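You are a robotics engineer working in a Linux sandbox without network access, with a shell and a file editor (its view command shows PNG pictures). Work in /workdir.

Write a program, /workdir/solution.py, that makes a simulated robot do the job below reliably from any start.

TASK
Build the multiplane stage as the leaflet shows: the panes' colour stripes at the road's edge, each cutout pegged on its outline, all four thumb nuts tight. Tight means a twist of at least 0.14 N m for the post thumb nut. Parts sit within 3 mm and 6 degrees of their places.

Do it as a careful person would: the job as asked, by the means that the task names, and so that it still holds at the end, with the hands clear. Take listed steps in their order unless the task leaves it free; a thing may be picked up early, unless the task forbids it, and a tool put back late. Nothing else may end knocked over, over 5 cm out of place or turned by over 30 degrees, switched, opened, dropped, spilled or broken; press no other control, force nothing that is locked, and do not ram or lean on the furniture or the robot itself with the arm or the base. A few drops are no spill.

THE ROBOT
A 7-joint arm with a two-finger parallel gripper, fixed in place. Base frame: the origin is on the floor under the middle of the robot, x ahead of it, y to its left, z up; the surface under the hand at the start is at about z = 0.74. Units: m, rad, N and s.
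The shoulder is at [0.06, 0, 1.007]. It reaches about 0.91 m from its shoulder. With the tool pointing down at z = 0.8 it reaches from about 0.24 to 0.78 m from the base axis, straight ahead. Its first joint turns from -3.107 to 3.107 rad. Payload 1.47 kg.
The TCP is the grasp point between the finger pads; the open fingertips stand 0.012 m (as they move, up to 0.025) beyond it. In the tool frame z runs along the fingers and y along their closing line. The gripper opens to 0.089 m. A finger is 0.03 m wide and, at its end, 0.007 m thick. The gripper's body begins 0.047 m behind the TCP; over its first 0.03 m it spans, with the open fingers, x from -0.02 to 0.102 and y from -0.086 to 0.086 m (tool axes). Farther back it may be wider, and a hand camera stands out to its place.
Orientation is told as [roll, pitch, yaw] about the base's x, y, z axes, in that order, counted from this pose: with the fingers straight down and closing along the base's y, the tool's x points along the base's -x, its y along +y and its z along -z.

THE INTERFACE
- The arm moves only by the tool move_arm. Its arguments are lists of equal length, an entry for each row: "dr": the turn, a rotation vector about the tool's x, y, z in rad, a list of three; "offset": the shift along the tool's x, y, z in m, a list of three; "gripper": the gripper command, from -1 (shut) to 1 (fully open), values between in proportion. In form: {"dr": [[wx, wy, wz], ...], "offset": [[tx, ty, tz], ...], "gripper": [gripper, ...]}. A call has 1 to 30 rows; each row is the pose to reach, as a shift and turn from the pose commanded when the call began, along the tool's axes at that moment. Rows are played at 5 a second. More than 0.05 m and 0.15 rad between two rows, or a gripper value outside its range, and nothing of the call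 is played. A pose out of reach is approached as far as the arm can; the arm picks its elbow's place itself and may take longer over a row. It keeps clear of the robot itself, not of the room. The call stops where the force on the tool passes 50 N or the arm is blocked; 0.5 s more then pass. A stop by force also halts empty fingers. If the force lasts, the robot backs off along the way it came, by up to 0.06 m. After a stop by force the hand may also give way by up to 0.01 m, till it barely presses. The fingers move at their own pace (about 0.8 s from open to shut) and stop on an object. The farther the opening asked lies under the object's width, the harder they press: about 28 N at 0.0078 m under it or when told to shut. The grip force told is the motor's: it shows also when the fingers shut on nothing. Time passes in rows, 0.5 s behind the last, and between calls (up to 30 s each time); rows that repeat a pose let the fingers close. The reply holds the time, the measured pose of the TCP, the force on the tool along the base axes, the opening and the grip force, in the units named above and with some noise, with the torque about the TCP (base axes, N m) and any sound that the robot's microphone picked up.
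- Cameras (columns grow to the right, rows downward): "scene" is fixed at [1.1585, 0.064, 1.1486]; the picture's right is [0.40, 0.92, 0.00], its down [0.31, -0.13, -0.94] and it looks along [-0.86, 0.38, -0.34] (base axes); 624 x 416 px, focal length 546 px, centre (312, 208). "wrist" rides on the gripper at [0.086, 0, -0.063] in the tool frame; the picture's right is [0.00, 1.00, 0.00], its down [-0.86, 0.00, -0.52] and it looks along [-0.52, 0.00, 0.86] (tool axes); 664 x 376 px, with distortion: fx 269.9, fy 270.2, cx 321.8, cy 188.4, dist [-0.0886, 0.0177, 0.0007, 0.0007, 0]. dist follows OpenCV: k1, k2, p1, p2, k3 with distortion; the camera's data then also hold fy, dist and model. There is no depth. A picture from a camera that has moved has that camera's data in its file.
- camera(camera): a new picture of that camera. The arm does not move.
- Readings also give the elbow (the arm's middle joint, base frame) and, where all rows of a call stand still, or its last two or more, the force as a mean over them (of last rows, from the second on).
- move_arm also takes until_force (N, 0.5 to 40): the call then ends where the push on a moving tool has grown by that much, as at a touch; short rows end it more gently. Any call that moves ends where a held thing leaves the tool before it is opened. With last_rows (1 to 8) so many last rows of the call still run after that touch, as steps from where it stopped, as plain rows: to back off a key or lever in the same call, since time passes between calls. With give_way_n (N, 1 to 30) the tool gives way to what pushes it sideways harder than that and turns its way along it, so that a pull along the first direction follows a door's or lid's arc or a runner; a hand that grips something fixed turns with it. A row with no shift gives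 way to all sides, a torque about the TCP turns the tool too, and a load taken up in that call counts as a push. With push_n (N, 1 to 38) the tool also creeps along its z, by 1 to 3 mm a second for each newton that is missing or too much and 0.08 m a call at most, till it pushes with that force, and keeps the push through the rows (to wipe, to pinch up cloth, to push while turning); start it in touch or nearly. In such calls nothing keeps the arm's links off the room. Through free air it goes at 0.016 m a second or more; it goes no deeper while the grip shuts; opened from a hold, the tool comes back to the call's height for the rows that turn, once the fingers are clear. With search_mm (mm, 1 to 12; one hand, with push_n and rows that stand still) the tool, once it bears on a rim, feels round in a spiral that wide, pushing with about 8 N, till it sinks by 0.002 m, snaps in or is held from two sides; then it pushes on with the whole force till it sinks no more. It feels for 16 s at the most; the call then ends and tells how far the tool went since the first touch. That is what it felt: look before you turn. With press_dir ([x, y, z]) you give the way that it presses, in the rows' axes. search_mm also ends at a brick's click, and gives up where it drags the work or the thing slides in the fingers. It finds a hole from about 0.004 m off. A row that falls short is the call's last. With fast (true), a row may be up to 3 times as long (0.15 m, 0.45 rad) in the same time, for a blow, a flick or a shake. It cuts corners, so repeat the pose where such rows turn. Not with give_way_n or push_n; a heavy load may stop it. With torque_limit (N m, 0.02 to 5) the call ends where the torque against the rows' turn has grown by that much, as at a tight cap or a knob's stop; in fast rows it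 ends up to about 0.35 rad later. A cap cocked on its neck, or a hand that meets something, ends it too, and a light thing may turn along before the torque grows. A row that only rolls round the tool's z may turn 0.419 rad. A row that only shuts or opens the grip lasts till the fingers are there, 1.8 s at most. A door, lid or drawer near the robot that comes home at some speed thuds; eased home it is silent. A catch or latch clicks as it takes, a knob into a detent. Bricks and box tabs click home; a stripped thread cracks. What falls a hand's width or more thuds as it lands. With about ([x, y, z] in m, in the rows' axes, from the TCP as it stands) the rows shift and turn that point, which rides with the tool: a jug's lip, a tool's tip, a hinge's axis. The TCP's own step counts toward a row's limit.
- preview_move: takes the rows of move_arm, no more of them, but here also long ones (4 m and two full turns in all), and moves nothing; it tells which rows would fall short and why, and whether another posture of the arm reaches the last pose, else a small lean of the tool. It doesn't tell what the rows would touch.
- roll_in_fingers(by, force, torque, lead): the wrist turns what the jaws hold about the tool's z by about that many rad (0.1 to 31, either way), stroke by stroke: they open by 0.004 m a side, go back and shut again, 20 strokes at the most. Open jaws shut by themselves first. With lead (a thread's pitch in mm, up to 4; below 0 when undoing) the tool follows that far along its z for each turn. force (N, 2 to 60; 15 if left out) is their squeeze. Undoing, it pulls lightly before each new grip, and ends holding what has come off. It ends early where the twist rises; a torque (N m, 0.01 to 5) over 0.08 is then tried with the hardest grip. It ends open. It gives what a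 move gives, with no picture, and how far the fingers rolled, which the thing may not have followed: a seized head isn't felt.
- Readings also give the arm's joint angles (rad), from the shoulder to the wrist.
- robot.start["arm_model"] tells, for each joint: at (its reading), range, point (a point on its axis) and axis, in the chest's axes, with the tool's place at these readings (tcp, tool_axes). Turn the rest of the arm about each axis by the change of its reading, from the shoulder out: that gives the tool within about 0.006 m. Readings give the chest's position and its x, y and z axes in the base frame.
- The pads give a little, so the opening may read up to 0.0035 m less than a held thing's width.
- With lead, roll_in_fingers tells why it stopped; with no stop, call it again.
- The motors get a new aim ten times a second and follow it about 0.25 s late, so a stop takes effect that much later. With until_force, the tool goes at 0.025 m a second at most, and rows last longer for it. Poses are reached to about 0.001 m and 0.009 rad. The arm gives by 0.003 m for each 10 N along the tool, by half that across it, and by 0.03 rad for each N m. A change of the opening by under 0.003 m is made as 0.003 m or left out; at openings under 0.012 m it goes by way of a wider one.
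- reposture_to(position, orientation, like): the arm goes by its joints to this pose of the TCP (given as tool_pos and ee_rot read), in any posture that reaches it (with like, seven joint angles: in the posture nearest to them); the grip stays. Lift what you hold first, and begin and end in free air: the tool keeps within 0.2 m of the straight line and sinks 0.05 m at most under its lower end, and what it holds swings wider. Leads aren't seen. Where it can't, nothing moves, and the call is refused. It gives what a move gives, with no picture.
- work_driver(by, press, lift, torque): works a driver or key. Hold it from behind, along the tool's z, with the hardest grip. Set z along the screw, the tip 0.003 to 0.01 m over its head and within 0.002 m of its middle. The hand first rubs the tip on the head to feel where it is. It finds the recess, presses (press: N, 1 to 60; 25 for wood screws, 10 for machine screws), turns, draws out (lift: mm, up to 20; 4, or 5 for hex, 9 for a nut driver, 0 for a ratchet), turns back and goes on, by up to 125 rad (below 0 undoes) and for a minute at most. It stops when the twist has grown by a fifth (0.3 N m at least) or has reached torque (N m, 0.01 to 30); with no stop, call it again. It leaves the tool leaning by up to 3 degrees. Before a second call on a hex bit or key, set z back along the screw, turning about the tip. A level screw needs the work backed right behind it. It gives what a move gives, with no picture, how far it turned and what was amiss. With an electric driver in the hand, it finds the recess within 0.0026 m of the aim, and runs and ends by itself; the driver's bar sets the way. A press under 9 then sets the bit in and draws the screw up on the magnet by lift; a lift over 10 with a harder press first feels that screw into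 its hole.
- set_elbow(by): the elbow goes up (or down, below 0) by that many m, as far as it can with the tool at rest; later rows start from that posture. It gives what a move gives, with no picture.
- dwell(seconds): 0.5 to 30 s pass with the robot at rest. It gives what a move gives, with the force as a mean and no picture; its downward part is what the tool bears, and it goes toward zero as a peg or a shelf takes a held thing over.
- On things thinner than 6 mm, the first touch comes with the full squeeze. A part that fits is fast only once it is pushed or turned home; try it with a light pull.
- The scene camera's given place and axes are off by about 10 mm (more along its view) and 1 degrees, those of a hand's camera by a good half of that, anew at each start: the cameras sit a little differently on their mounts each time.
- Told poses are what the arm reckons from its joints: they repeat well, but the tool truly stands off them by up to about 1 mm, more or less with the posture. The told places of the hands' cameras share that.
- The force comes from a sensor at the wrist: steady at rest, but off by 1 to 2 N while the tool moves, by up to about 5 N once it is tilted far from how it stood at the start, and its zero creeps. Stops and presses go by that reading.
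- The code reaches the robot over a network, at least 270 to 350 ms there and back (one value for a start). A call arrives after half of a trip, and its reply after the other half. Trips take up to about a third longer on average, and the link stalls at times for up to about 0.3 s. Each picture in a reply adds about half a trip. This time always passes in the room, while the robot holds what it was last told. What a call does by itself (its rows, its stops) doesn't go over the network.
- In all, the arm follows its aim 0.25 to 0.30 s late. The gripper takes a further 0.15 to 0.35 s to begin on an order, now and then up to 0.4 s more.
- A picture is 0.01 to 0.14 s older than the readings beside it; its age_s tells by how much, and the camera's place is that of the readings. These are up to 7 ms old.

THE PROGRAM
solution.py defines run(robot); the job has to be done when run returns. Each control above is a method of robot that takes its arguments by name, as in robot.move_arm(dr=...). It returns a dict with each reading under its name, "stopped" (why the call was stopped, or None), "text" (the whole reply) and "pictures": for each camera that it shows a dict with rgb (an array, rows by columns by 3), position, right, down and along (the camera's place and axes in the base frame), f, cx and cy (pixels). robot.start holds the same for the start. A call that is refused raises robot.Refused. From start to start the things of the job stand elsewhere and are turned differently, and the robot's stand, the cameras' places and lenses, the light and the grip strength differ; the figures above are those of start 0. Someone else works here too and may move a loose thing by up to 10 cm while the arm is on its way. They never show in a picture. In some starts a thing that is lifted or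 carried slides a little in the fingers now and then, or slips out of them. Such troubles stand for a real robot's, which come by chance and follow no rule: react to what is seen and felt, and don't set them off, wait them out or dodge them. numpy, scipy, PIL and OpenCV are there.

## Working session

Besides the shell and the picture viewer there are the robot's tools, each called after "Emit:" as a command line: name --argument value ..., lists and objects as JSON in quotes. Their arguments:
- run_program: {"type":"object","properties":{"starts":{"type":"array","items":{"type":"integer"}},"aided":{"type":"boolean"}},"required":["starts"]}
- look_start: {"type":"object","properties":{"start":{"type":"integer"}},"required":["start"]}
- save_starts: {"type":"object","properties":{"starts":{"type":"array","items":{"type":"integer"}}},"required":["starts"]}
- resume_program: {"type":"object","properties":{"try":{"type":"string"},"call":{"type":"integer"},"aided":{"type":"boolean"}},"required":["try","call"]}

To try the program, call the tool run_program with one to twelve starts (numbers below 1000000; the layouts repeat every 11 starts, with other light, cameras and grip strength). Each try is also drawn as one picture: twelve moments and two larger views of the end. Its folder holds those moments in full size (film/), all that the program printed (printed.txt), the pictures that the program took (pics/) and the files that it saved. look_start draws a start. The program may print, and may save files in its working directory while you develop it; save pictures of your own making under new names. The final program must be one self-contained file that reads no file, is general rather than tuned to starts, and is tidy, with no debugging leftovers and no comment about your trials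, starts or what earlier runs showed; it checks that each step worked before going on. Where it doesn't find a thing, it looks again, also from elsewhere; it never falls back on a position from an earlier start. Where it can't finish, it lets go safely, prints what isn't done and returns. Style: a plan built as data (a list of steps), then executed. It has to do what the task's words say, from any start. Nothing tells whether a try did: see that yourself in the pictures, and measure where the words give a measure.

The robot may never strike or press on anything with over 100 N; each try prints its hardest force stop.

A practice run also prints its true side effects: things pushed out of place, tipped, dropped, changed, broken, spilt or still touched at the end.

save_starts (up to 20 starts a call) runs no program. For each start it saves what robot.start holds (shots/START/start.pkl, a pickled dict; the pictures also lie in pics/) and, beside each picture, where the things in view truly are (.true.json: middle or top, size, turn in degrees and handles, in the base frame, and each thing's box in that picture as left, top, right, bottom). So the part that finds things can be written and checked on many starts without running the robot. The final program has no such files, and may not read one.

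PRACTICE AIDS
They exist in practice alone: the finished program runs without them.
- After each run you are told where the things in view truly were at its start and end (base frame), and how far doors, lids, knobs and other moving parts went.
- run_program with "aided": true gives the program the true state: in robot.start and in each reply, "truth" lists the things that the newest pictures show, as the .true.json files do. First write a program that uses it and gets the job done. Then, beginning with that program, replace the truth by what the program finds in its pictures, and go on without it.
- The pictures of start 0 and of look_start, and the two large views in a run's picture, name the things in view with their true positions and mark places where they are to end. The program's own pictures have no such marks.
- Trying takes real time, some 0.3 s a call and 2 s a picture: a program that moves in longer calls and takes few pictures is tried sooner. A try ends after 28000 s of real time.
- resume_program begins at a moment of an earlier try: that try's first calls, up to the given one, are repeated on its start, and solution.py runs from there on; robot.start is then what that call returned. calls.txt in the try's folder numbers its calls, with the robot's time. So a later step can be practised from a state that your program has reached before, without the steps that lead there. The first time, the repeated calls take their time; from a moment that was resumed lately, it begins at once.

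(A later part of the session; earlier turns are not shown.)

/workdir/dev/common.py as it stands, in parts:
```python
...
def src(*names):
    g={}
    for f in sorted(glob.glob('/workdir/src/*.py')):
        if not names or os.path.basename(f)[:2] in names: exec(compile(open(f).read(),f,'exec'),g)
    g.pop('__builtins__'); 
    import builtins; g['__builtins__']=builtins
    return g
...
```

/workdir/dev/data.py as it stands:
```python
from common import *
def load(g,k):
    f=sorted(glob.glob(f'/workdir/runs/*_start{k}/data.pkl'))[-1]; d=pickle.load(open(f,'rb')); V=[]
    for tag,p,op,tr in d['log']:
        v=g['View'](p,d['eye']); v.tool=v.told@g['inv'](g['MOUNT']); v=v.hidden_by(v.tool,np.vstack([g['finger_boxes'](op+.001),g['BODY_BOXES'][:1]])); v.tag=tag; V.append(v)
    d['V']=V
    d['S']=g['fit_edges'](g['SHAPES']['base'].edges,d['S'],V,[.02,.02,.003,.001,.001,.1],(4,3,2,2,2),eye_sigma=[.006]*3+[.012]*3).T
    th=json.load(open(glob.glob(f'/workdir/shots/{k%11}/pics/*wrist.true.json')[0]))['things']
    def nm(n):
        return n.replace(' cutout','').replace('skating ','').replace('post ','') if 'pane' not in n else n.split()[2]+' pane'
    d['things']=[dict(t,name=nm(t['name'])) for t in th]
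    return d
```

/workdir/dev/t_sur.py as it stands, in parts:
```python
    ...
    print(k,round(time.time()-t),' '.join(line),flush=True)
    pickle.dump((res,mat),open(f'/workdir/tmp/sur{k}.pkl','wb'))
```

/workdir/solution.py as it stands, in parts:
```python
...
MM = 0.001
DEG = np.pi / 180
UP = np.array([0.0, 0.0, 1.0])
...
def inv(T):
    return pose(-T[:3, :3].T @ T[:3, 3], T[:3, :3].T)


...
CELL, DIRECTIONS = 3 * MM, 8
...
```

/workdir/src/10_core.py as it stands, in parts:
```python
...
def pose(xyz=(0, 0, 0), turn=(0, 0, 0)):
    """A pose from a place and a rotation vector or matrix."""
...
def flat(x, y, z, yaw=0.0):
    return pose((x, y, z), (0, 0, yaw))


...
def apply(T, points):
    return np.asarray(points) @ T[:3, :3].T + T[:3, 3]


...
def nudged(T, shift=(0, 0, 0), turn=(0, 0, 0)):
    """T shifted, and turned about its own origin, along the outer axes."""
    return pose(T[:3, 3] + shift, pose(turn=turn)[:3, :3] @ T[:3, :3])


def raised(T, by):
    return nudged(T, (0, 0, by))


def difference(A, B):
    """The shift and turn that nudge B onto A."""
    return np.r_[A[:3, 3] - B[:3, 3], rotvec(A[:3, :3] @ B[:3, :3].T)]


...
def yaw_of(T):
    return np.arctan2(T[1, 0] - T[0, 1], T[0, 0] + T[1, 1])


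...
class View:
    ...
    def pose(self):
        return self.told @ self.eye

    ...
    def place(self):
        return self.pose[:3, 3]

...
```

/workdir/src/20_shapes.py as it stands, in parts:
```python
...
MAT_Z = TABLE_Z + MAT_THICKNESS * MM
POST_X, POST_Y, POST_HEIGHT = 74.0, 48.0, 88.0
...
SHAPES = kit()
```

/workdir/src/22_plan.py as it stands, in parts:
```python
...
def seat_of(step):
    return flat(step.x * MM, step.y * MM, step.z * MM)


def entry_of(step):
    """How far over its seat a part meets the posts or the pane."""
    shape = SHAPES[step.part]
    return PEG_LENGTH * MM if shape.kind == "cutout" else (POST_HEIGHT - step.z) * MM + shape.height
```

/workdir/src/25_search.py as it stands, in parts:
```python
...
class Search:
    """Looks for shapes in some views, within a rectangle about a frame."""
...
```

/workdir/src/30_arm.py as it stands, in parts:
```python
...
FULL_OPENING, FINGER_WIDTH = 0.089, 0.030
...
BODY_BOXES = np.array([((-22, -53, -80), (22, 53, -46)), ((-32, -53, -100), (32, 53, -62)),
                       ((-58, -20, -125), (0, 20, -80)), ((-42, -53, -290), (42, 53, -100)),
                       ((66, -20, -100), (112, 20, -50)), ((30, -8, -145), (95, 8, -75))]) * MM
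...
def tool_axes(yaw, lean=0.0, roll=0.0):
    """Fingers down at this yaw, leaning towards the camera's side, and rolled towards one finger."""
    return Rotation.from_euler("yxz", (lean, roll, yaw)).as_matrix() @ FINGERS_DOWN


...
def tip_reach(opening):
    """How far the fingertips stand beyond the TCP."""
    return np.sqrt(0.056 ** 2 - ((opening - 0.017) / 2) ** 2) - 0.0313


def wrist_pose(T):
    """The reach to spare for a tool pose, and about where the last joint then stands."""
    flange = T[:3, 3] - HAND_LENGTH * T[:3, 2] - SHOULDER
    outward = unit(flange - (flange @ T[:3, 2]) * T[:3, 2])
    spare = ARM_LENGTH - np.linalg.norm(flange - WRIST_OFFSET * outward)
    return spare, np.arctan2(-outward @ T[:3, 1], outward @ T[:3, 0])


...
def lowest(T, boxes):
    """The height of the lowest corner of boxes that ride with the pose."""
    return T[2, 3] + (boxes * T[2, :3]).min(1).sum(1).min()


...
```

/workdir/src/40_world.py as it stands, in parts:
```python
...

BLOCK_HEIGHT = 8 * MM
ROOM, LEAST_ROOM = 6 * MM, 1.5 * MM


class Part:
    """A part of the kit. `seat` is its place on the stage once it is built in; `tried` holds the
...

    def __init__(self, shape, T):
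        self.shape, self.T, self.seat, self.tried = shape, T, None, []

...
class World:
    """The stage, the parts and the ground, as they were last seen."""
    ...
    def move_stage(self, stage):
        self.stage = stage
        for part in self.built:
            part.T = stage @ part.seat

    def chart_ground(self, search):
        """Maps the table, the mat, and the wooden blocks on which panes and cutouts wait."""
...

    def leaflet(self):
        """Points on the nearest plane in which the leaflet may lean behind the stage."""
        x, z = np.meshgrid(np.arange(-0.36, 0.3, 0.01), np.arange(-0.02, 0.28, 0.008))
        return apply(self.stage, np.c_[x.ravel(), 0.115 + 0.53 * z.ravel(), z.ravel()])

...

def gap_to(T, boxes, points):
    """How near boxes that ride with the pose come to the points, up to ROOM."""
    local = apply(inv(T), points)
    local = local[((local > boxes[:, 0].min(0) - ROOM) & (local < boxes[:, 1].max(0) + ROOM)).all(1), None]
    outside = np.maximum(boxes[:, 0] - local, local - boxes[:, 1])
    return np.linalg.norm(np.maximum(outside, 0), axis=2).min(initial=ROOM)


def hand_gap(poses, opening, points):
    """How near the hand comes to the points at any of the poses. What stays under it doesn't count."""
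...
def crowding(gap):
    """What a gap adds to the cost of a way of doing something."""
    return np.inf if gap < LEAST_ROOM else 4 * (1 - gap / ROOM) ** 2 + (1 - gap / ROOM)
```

```bash
cd /workdir; python3 - <<'E'
s=open('src/40_world.py').read()
old=s[s.index("    def leaflet(self)"):s.index("def gap_to(")]
new='''    def after(self, steps):
        """The world as it will be when these steps are done."""
        world, names = copy.copy(self), [step.part for step in steps]
        world.parts = self.built + [part for part in self.loose
                                    if names.count(part.shape.name) < sum(other.shape is part.shape for other in self.loose)]
        for step in steps:
            world.parts.append(Part(SHAPES[step.part], self.stage @ seat_of(step), seat_of(step)))
        return world

    def intrusion(self, T, boxes=BODY_BOXES):
        """How far boxes that ride with the pose reach into the room where the leaflet may lean."""
        wall = self.stage @ pose((0, LEAFLET_FOOT, 0), (LEAFLET_LEAN, 0, 0))
        return max(0.0, -lowest(inv(wall) @ T, boxes))

    def obstacles(self, near, without=None):
        """Points on all that stands about a place."""
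        points = [self.ground[np.abs(self.ground[:, :2] - near[:2]).max(1) < 0.14],
                  apply(self.stage, SHAPES["base"].body)] + [part.points for part in self.parts if part is not without]
        points = np.vstack(points)
        return points[np.linalg.norm(points[:, :2] - near[:2], axis=1) < 0.3]


'''
s=s.replace(old,new)
s=s.replace("BLOCK_HEIGHT = 8 * MM\n","BLOCK_HEIGHT = 8 * MM\nLEAFLET_FOOT, LEAFLET_LEAN = 0.115, 62 * DEG\n")
s=s.replace("    def __init__(self, shape, T):\n        self.shape, self.T, self.seat, self.tried = shape, T, None, []","    def __init__(self, shape, T, seat=None):\n        self.shape, self.T, self.seat, self.tried = shape, T, seat, []")
open('src/40_world.py','w').write(s)
E
cat > src/50_grips.py <<'E'


# ---------------------------------------------------------------- choosing grips

RELEASE_GAP, STANDOFF = 7 * MM, 0.04
EASY = 5.0
Way = namedtuple("Way", "grasp flip lean depth gap shift skew roll level")


class Grip:
    """A way to take a part that lies at T. `tool` is the tool's pose for it, `opening` that of the
    fingers on their way in, and `holds` are the poses that the part may then have in the tool:
    skewed fingers turn it into line as they shut."""

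    def __init__(self, way, T):
        grasp, lean, roll = way.grasp, way.lean, way.roll
        self.way, self.width, self.lift = way, grasp.width, UP
        self.opening = grasp.width / np.cos(way.skew) + 0.034 * abs(np.tan(way.skew)) + way.depth * abs(np.sin(roll)) + way.gap
        from_corner = min(FINGER_WIDTH / 2, 0.3 * way.depth / max(abs(np.sin(lean)), 1e-6))
        contact = np.array([np.sign(lean) * (from_corner - FINGER_WIDTH / 2) + way.shift, 0, tip_reach(grasp.width)])
        sunk = (way.depth - (from_corner + np.sign(lean) * way.shift) * abs(np.sin(lean))
                - (grasp.width / 2 + 7 * MM) * abs(np.sin(roll)))
        frame = flat(*(apply(T, grasp.point) - apply(flat(0, 0, 0, yaw_of(T)), grasp.point)), yaw_of(T)) if way.level else T
        yaw = grasp.angle + (way.flip - 0.5) * np.pi
        self.tool, *aligned = (frame @ pose(grasp.point - sunk * UP - axes @ contact, axes) for axes in (
            tool_axes(yaw + way.skew, lean, roll), tool_axes(yaw, lean, roll), tool_axes(yaw, lean)))
        self.holds = [inv(tool) @ T for tool in aligned[:2 if roll else 1]]


def ways_to_grip(shape, fetching):
    """The ways to grip a shape as (cost, way), the cheapest first. A part that is only fetched to
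    a better place may be taken more steeply and askew."""
    leans = {"riser": [0, 10, 20, 30], "pane": [0, 10, 20], "cutout": [0, 10, 20, 30, 40], "nut": [0, 5, 8, 11]}[shape.kind]
    lean_cost = 1 / 2 if shape.kind == "nut" and not fetching else 1 / 12
    depths = {1.0: 0, 0.72: {"pane": 3.0, "nut": 0.3}.get(shape.kind, 1.5)}
    shifts, skews, rolls, levels = [0], [0], [0], [False]
    if fetching:
        leans = [0, 10, 20, 30, 40, 47, 54, 60]
        if shape.kind == "nut":
            shifts = [0, 8, -8]
        elif shape.kind == "pane":
            skews = [0, 10, -10, 20, -20]
        elif shape.kind == "riser":
            depths, skews, rolls = {1.2: 0, 1.0: 0.5}, [0, 15, -15, 30, -30, 45, -45], [0, 10, -10, 20, -20]
        else:
            depths, levels = {2.0: 0.5, 1.6: 0.5, 1.3: 0.5, 1.0: 0, 0.72: 1.5}, [False, True]
    ways = []
    for grasp, flip, lean, depth, gap, shift, skew, roll, level in itertools.product(
            shape.grasps, (0, 1), leans + [-lean for lean in leans[1:5]], depths, (12, 7), shifts, skews, rolls, levels):
        cost = (grasp.cost / (3 if fetching else 1) + abs(lean) * lean_cost + (lean / 40) ** 2 + 0.2 * (lean < 0) + depths[depth]
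                + 0.1 * (gap < 12) + abs(shift) / 8 + abs(skew) * shape.radius / 0.9 + abs(roll) / 3 + level * (1 + 3 * (depth < 1.2)))
        ways.append((cost, Way(grasp, flip, lean * DEG, grasp.depth * depth, gap * MM, shift * MM, skew * DEG, roll * DEG, level)))
    return sorted(ways, key=lambda way: way[0])


def backed_off(T, by):
    return T @ flat(0, 0, -by)


class Site:
    """The surroundings of a place, with what it costs to work there."""

    def __init__(self, world, part, T):
        self.world, self.shape, self.T, self.known = world, part.shape, T, {}
        self.others, self.own = world.obstacles(T[:3, 3], part), apply(T, part.shape.body)

    def strain(self, tool):
        """The cost of a tool pose near the end of the arm's range, or near the leaflet."""
        spare, twist = wrist_pose(tool)
        if spare < 3 * MM or abs(twist) > 2.55 or tool[2, 2] > -0.4:
            return np.inf
        return (max(0, 1 - spare / 0.015) + max(0, abs(twist) - 2.0) + 0.05 * abs(twist)
                + 200 * self.world.intrusion(tool))

    def taking(self, grip):
        """The cost of taking the part with a grip; also settles the direction of its lift."""
        tool = grip.tool
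        cost = self.strain(tool)
        if cost < np.inf:
            way_in = [backed_off(tool, by) for by in (0, 0.01, 0.025, STANDOFF)]
            cost += crowding(hand_gap(way_in, grip.opening, np.vstack([self.others, self.own])))
        if cost == np.inf:
            return cost
        overhead, lifts = self.others[self.others[:, 2] > self.own[:, 2].max() + 8 * MM], []
        for direction in (UP, -tool[:3, 2]):
            shifts = [6 * MM * UP + by * direction for by in (0, 0.015, 0.03, 0.05, 0.08)]
            gap = min(hand_gap([tool] + [nudged(tool, shift) for shift in shifts], grip.width, self.others),
                      *(gap_to(nudged(self.T, shift), self.shape.bounds, overhead) for shift in shifts))
            lifts.append((crowding(gap), len(lifts), direction))
        extra, _, grip.lift = min(lifts)
        return cost + extra

    def lowering(self, tool, width, entry):
        """The cost of lowering the tool to a pose from over the entry height, and of opening it there."""
        key = (np.round(tool, 3) + 0.0).tobytes()
        if key not in self.known:
            cost = self.strain(tool) + self.strain(raised(tool, entry + 5 * MM))
            if cost < np.inf:
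                way_down = [raised(tool, by) for by in (0, 0.008, 0.02, 0.035, 0.055)]
                cost += crowding(min(hand_gap(way_down, width + RELEASE_GAP, self.others), hand_gap([tool], width, self.others)))
            self.known[key] = cost
        return self.known[key]

    def seating(self, hold, width, entry):
        """The cheapest (cost, yaw) at which the part, held at `hold`, goes into its seat here."""
        folds = self.shape.folds or 24
        return min((self.lowering(self.T @ flat(0, 0, 0, yaw) @ inv(hold), width, entry), yaw)
                   for yaw in 2 * np.pi * np.arange(folds) / folds)


def choose_grip(world, part, step=None, T=None, limit=np.inf, seat=None):
    """The cheapest (cost, grip) that takes a part from T to its seat for the step; without a step,
    one that only fetches it."""
    site, best = Site(world, part, part.T if T is None else T), (limit, None)
    seat = seat or step and Site(world, part, world.stage @ seat_of(step))
    for cost, way in ways_to_grip(part.shape, step is None):
        if cost >= best[0]:
            break
        grip = Grip(way, site.T)
        cost += sum(2 + 2 * (tried.flip == way.flip and tried.lean == way.lean) for tried in part.tried if tried.grasp is way.grasp)
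        cost += site.taking(grip)
        if step and cost < best[0]:
            cost += seat.seating(grip.holds[0], grip.width, entry_of(step))[0]
        if cost < best[0]:
            best = cost, grip
    return best


def resting_places(world, part):
    """Poses at which a part could be set down for a new grip: a pane on the tips of the posts,
    beside its holes, and other parts on the open mat. A cutout stays tipped as it is."""
    shape = part.shape
    if shape.kind == "pane":
        return [world.stage @ flat(x, 0, POST_HEIGHT * MM + shape.height, yaw) for yaw in (0, np.pi) for x in (-0.012, 0.012)]
    lying = flat(0, 0, 0, -yaw_of(part.T)) @ pose(turn=part.T[:3, :3]) if shape.kind == "cutout" else np.eye(4)
    lying = raised(lying, -apply(lying, shape.body)[:, 2].min())
    things = np.vstack([world.ground[world.ground[:, 2] > MAT_Z + MM], apply(world.stage, SHAPES["base"].body)]
                       + [other.points for other in world.parts if other is not part])
    things, mat, places = cKDTree(things[:, :2]), cKDTree(world.mat[:, :2]), []
    middles = world.mat[::11]
    for middle in middles[things.query(middles[:, :2])[0] > 17 * MM]:
        for turn in np.arange(0, 360 / shape.folds if shape.folds else 1, 45) * DEG:
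            T = flat(*middle[:2], MAT_Z, yaw_of(world.stage) + turn) @ lying
            footprint = apply(T, shape.body[::5])[:, :2]
            room = things.query(footprint)[0].min()
            if room > 7 * MM and mat.query(footprint)[0].max() < CELL:
                places.append((np.linalg.norm(middle[:2] - world.stage[:2, 3]) - 12 * min(room, 0.025), T))
    return [T for _, T in sorted(places, key=lambda place: place[0])]


def choose_rest(world, part, hold, width, step, later):
    """Where to set down a part that is held at `hold`, so that in the world `later` it can be taken
    to its seat."""
    seat, best, passed = Site(later, part, later.stage @ seat_of(step)), (np.inf, None), []
    for T in resting_places(world, part):
        if any(np.abs(difference(T, other) / (0.02, 0.02, 1, 9, 9, 0.3)).max() < 1 for other in passed):
            continue
        cost, yaw = Site(world, part, T).seating(hold, width, 0)
        if cost < EASY:
            passed.append(T)
            T = T @ flat(0, 0, 0, yaw)
            cost += choose_grip(later, part, step, T, limit=min(best[0], 2 * EASY), seat=seat)[0]
            best = min(best, (cost, T), key=lambda place: place[0])
        if best[0] < 1 + len(passed) / 6:
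            break
    return best[1]
E
cd dev; cat > t_plan.py <<'E'
from data import *
import time
g=src(); globals().update(g)
def desc(gr): w=gr.way; return 'g%d,%d/%d l%d d%.0f'%(w[0].point[0]*1000,w[0].point[1]*1000,w[0].angle/DEG,round(w[2]/DEG),w[3]*1000)+(' gap7' if w.gap<.01 else '')+''.join(' %s%d'%(n,round(x)) for n,x in (('sh',w.shift*1000),('sk',w.skew/DEG),('ro',w.roll/DEG),('lev',w.level)) if x)+('' if gr.lift is UP else ' axial')
for k in map(int,sys.argv[1:]):
    d=load(g,k); res,mat=pickle.load(open(f'/workdir/tmp/sur{k}.pkl','rb')); V=[v for v in d['V'] if v.tag=='survey']
    for v in V: v.image*=np.float32(334/mat.sum())
    w=World(d['S']); w.parts=[Part(SHAPES[n],T) for n,Ts in res.items() for T in Ts]
    se=Search(V,d['S']@flat(.04,-.07,0),(1.15,.6)); w.chart_ground(se)
    cv2.imwrite(f'/workdir/tmp/g{k}.png',((w.ground[:,2].reshape(200,-1)-.74)*14000)[::-1].astype(np.uint8))
    t0=time.time(); out=[]
    def xy(T): return None if T is None else '(%d,%d)'%tuple(apply(inv(w.stage),T[:3,3])[:2]*1000)
    def fetch(p,step,later):
        t=time.time(); c,gr=choose_grip(w,p)
        if gr is None: out.append(step.part+' IMPOSSIBLE '+xy(p.T)); return
        T=choose_rest(w,p,gr.holds[0],gr.width,step,later); out.append('%s %s FETCH %.1f %s -> %s [%.0fs]'%(step.part[:6],xy(p.T),c,desc(gr),xy(T),time.time()-t))
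        if T is not None: p.T=T
    for p in w.loose:
        i=[s.part for s in PLAN].index(p.shape.name)
        if i and np.linalg.norm(p.T[:2,3]-w.stage[:2,3])<0.2:
            later=w.after(PLAN[:i])
            if not choose_grip(later,p,PLAN[i],limit=EASY)[1]: fetch(p,PLAN[i],later)
    out.append('|')
    for step in PLAN:
        ps=[p for p in w.loose if p.shape.name==step.part]
        (c,gr),p=min(((choose_grip(w,p,step,limit=12),p) for p in ps),key=lambda x:x[0][0])
        if c>EASY and (gr is None or choose_grip(w,p,limit=c-4)[1]):
            fetch(p,step,w); c,gr=choose_grip(w,p,step)
        if c>3.5: out.append('%s: %.1f %s'%(step.part[:6],c,gr and desc(gr)))
        p.seat=seat_of(step); w.move_stage(w.stage)
    print('L',k%11,'%.0fs'%(time.time()-t0),'; '.join(out),flush=True)
E
(OMP_NUM_THREADS=1 timeout 550 python3 t_plan.py 22 23 24 25 31 > ../tmp/o1 2>&1 &  OMP_NUM_THREADS=1 timeout 550 python3 t_plan.py 26 27 28 29 30 32 > ../tmp/o2 2>&1; wait); cat ../tmp/o1 ../tmp/o2
```

```text
L 0 26s thumb  (114,-4) FETCH 0.0 g0,0/90 l0 d10 -> (-164,-80) [3s]; thumb  (-116,38) FETCH 0.1 g0,0/90 l0 d10 -> (165,-173) [3s]; thumb  (-115,-70) FETCH 0.7 g0,0/119 l0 d7 -> (-230,-80) [4s]; |; low ri: 5.5 g0,36/0 l30 d13; thumb : 5.0 g0,0/105 l-8 d7 axial
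L 1 55s thumb  (120,59) FETCH 3.8 g0,0/45 l30 d7 -> (189,-89) [10s]; thumb  (116,-38) FETCH 0.0 g0,0/105 l0 d10 -> (21,-218) [12s]; thumb  (-120,26) FETCH 0.1 g0,0/105 l0 d10 -> (30,-161) [13s]; |; tall r (429,-196) FETCH 2.2 g0,0/0 l10 d16 sk15 -> (-116,18) [1s]; cloud: 3.9 g0,0/90 l30 d6; medium (429,-24) FETCH 5.7 g0,-48/0 l30 d16 sk-15 -> (99,-131) [3s]; house: 4.2 g0,0/90 l0 d4 gap7
L 2 66s thumb  (121,-52) FETCH 0.0 g0,0/119 l0 d10 -> (165,-59) [7s]; thumb  (125,0) FETCH 0.9 g0,0/165 l10 d10 -> (-197,-53) [6s]; thumb  (-171,8) FETCH 2.4 g0,0/90 l10 d7 sh-8 -> (-230,0) [11s]; |; tall r: 8.3 g0,-48/0 l30 d13 gap7; blue p (293,24) FETCH 3.8 g97,0/0 l30 d12 -> (-12,0) [0s]; cloud: 4.9 g0,0/90 l30 d6 gap7; medium: 3.8 g0,0/0 l20 d9; low ri (412,-173) FETCH 6.4 g0,48/0 l47 d16 -> (165,-122) [21s]; thumb : 3.7 g0,0/150 l5 d10
L 3 31s thumb  (-116,-38) FETCH 0.4 g0,0/105 l0 d7 -> (33,-158) [4s]; thumb  (116,38) FETCH 3.0 g0,0/90 l10 d7 sh-8 -> (-65,-158) [5s]; thumb  (-116,38) FETCH 0.3 g0,0/119 l0 d7 -> (99,-155) [4s]; thumb  (116,-38) FETCH 0.3 g0,0/105 l0 d7 -> (33,-110) [5s]; |; low ri: 5.5 g0,36/0 l30 d13
L 9 57s cloud (57,-101) FETCH 2.4 g0,-3/0 l20 d6 -> (-59,-170) [5s]; thumb  (117,-38) FETCH 0.0 g0,0/105 l0 d10 -> (30,-161) [6s]; thumb  (116,20) FETCH 0.7 g0,0/90 l0 d10 -> (-50,-113) [8s]; thumb  (-111,-68) FETCH 0.9 g0,0/119 l0 d7 -> (138,-71) [10s]; thumb  (-119,-3) FETCH 0.4 g0,0/90 l0 d7 -> (60,-92) [11s]; |; tall r (386,-102) FETCH 6.3 g0,48/0 l30 d16 sk30 -> (-116,-14) [1s]; low ri: 5.2 g0,48/0 l20 d13; ramp: 4.3 g0,-11/0 l30 d6; thumb : 3.8 g0,0/75 l-5 d10
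L 4 56s cloud (48,-100) FETCH 5.4 g0,-3/0 l30 d12 lev1 -> (138,-104) [4s]; thumb  (117,38) FETCH 0.4 g0,0/105 l0 d7 -> (30,-161) [13s]; thumb  (-116,-38) FETCH 0.1 g0,0/75 l0 d10 -> (117,-149) [11s]; thumb  (117,-38) FETCH 0.1 g0,0/105 l0 d10 -> (174,-74) [13s]; |; thumb : 4.8 g0,0/75 l-8 d7
L 5 51s thumb  (120,-20) FETCH 0.3 g0,0/105 l0 d7 -> (-131,-95) [4s]; thumb  (-110,-26) FETCH 0.8 g0,0/75 l0 d7 -> (-65,-161) [3s]; thumb  (117,38) FETCH 0.7 g0,0/105 l0 d7 -> (-197,-80) [3s]; thumb  (-117,38) FETCH 0.9 g0,0/119 l10 d10 -> (99,-149) [4s]; |; tall r: 3.9 g0,0/0 l0 d9 gap7; green : 4.2 g97,0/0 l0 d12; low ri (453,-124) FETCH 11.3 g0,0/0 l40 d16 sk45 ro-10 -> (198,-56) [23s]
L 6 58s thumb  (114,12) FETCH 0.0 g0,0/90 l0 d10 -> (-176,-86) [6s]; thumb  (116,-38) FETCH 0.3 g0,0/105 l0 d10 -> (30,-95) [8s]; thumb  (-115,74) FETCH 0.1 g0,0/59 l0 d10 -> (30,-161) [15s]; |; blue p (351,18) FETCH 5.3 g97,0/0 l20 d12 sk-20 -> (-12,0) [0s]; cloud: 4.2 g0,0/90 l30 d6; green : 4.2 g97,0/0 l0 d12; low ri (383,-147) FETCH 6.6 g0,36/0 l30 d16 sk30 -> (156,-89) [17s]
L 7 43s thumb  (117,-38) FETCH 0.3 g0,0/119 l0 d7 -> (-137,-92) [4s]; thumb  (117,38) FETCH 0.1 g0,0/90 l0 d10 -> (-68,-161) [8s]; thumb  (-116,-38) FETCH 0.1 g0,0/75 l0 d10 -> (30,-161) [12s]; |; tall r (451,-159) FETCH 6.6 g0,0/0 l30 d13 sk-45 -> (-14,-83) [1s]; cloud: 3.7 g0,0/90 l30 d6; thumb : 4.7 g0,0/75 l-8 d7 axial
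L 8 30s thumb  (117,-38) FETCH 0.0 g0,0/105 l0 d10 -> (-170,-59) [3s]; thumb  (117,38) FETCH 0.0 g0,0/90 l0 d10 -> (-32,-98) [6s]; thumb  (-116,-38) FETCH 0.1 g0,0/75 l0 d10 -> (-143,-20) [4s]; thumb  (-116,38) FETCH 0.1 g0,0/90 l0 d10 -> (-140,42) [4s]; |; tall r: 7.2 g0,48/0 l30 d13; cloud: 4.4 g0,0/90 l30 d6; purple: 3.9 g97,0/0 l0 d12
L 10 60s thumb  (112,6) FETCH 0.7 g0,0/90 l0 d7 -> (-164,-47) [3s]; thumb  (-116,-38) FETCH 0.1 g0,0/75 l0 d10 -> (33,-158) [8s]; thumb  (-112,79) FETCH 0.1 g0,0/75 l0 d10 -> (-65,-164) [9s]; thumb  (117,-38) FETCH 0.0 g0,0/105 l0 d10 -> (-164,72) [10s]; |; cloud: 4.1 g0,0/90 l30 d6; low ri (392,-120) FETCH 8.6 g0,0/0 l40 d13 sk-45 -> (165,-116) [19s]
```

```bash
cd /workdir; ls -la . src dev; wc -l src/*.py
```

```text
.:
total 80
drwxr-xr-x  9 agent agent  4096 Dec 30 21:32 .
drwxr-xr-x 22 root  root   4096 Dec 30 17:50 ..
drwxr-xr-x  2 agent agent  4096 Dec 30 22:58 dev
drwxr-xr-x  2 agent agent  4096 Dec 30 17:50 pics
drwxr-xr-x 30 agent agent  4096 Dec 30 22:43 runs
drwxr-xr-x 13 agent agent  4096 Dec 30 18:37 shots
-rw-r--r--  1 agent agent 37461 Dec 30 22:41 solution.py
drwxr-xr-x  2 agent agent  4096 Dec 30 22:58 src
drwxr-xr-x  3 agent agent  4096 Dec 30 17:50 start0
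drwxr-xr-x  2 agent agent  4096 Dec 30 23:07 tmp

dev:
total 104
drwxr-xr-x 2 agent agent 4096 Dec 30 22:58 .
drwxr-xr-x 9 agent agent 4096 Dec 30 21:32 ..
-rw-r--r-- 1 agent agent 1545 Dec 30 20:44 ba.py
-rw-r--r-- 1 agent agent 1218 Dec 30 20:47 cal0.py
-rw-r--r-- 1 agent agent 2468 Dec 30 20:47 cal1.py
-rw-r--r-- 1 agent agent 2033 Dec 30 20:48 cal2.py
-rw-r--r-- 1 agent agent 1572 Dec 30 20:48 cal3.py
-rw-r--r-- 1 agent agent 1241 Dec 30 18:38 cam.py
-rw-r--r-- 1 agent agent 1967 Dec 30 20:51 common.py
-rw-r--r-- 1 agent agent  797 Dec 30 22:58 data.py
-rw-r--r-- 1 agent agent 2076 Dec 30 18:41 exlib.py
-rw-r--r-- 1 agent agent  931 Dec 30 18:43 sheet.py
-rw-r--r-- 1 agent agent  652 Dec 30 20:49 shp.py
-rw-r--r-- 1 agent agent  591 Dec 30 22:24 t_base.py
-rw-r--r-- 1 agent agent  363 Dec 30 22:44 t_mos.py
-rw-r--r-- 1 agent agent 1260 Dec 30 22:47 t_pal.py
-rw-r--r-- 1 agent agent 2096 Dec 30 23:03 t_plan.py
-rw-r--r-- 1 agent agent  487 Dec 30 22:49 t_show.py
-rw-r--r-- 1 agent agent 1636 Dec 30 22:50 t_sur.py
-rw-r--r-- 1 agent agent  259 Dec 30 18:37 up.py
-rw-r--r-- 1 agent agent 3756 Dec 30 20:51 x1.py
-rw-r--r-- 1 agent agent 4604 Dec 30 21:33 x2.py
-rw-r--r-- 1 agent agent 4716 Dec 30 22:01 x3.py
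-rw-r--r-- 1 agent agent 1756 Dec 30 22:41 x4.py

src:
total 84
drwxr-xr-x 2 agent agent  4096 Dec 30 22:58 .
drwxr-xr-x 9 agent agent  4096 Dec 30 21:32 ..
-rw-r--r-- 1 agent agent 13252 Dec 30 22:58 10_core.py
-rw-r--r-- 1 agent agent  9293 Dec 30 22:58 20_shapes.py
-rw-r--r-- 1 agent agent  1344 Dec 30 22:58 22_plan.py
-rw-r--r-- 1 agent agent  5704 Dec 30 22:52 25_search.py
-rw-r--r-- 1 agent agent  3886 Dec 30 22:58 27_judge.py
-rw-r--r-- 1 agent agent  9276 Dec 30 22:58 30_arm.py
-rw-r--r-- 1 agent agent  4570 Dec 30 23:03 40_world.py
-rw-r--r-- 1 agent agent  9150 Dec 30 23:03 50_grips.py
  292 src/10_core.py
  169 src/20_shapes.py
   37 src/22_plan.py
   99 src/25_search.py
   80 src/27_judge.py
  212 src/30_arm.py
  103 src/40_world.py
  166 src/50_grips.py
 1158 total
```

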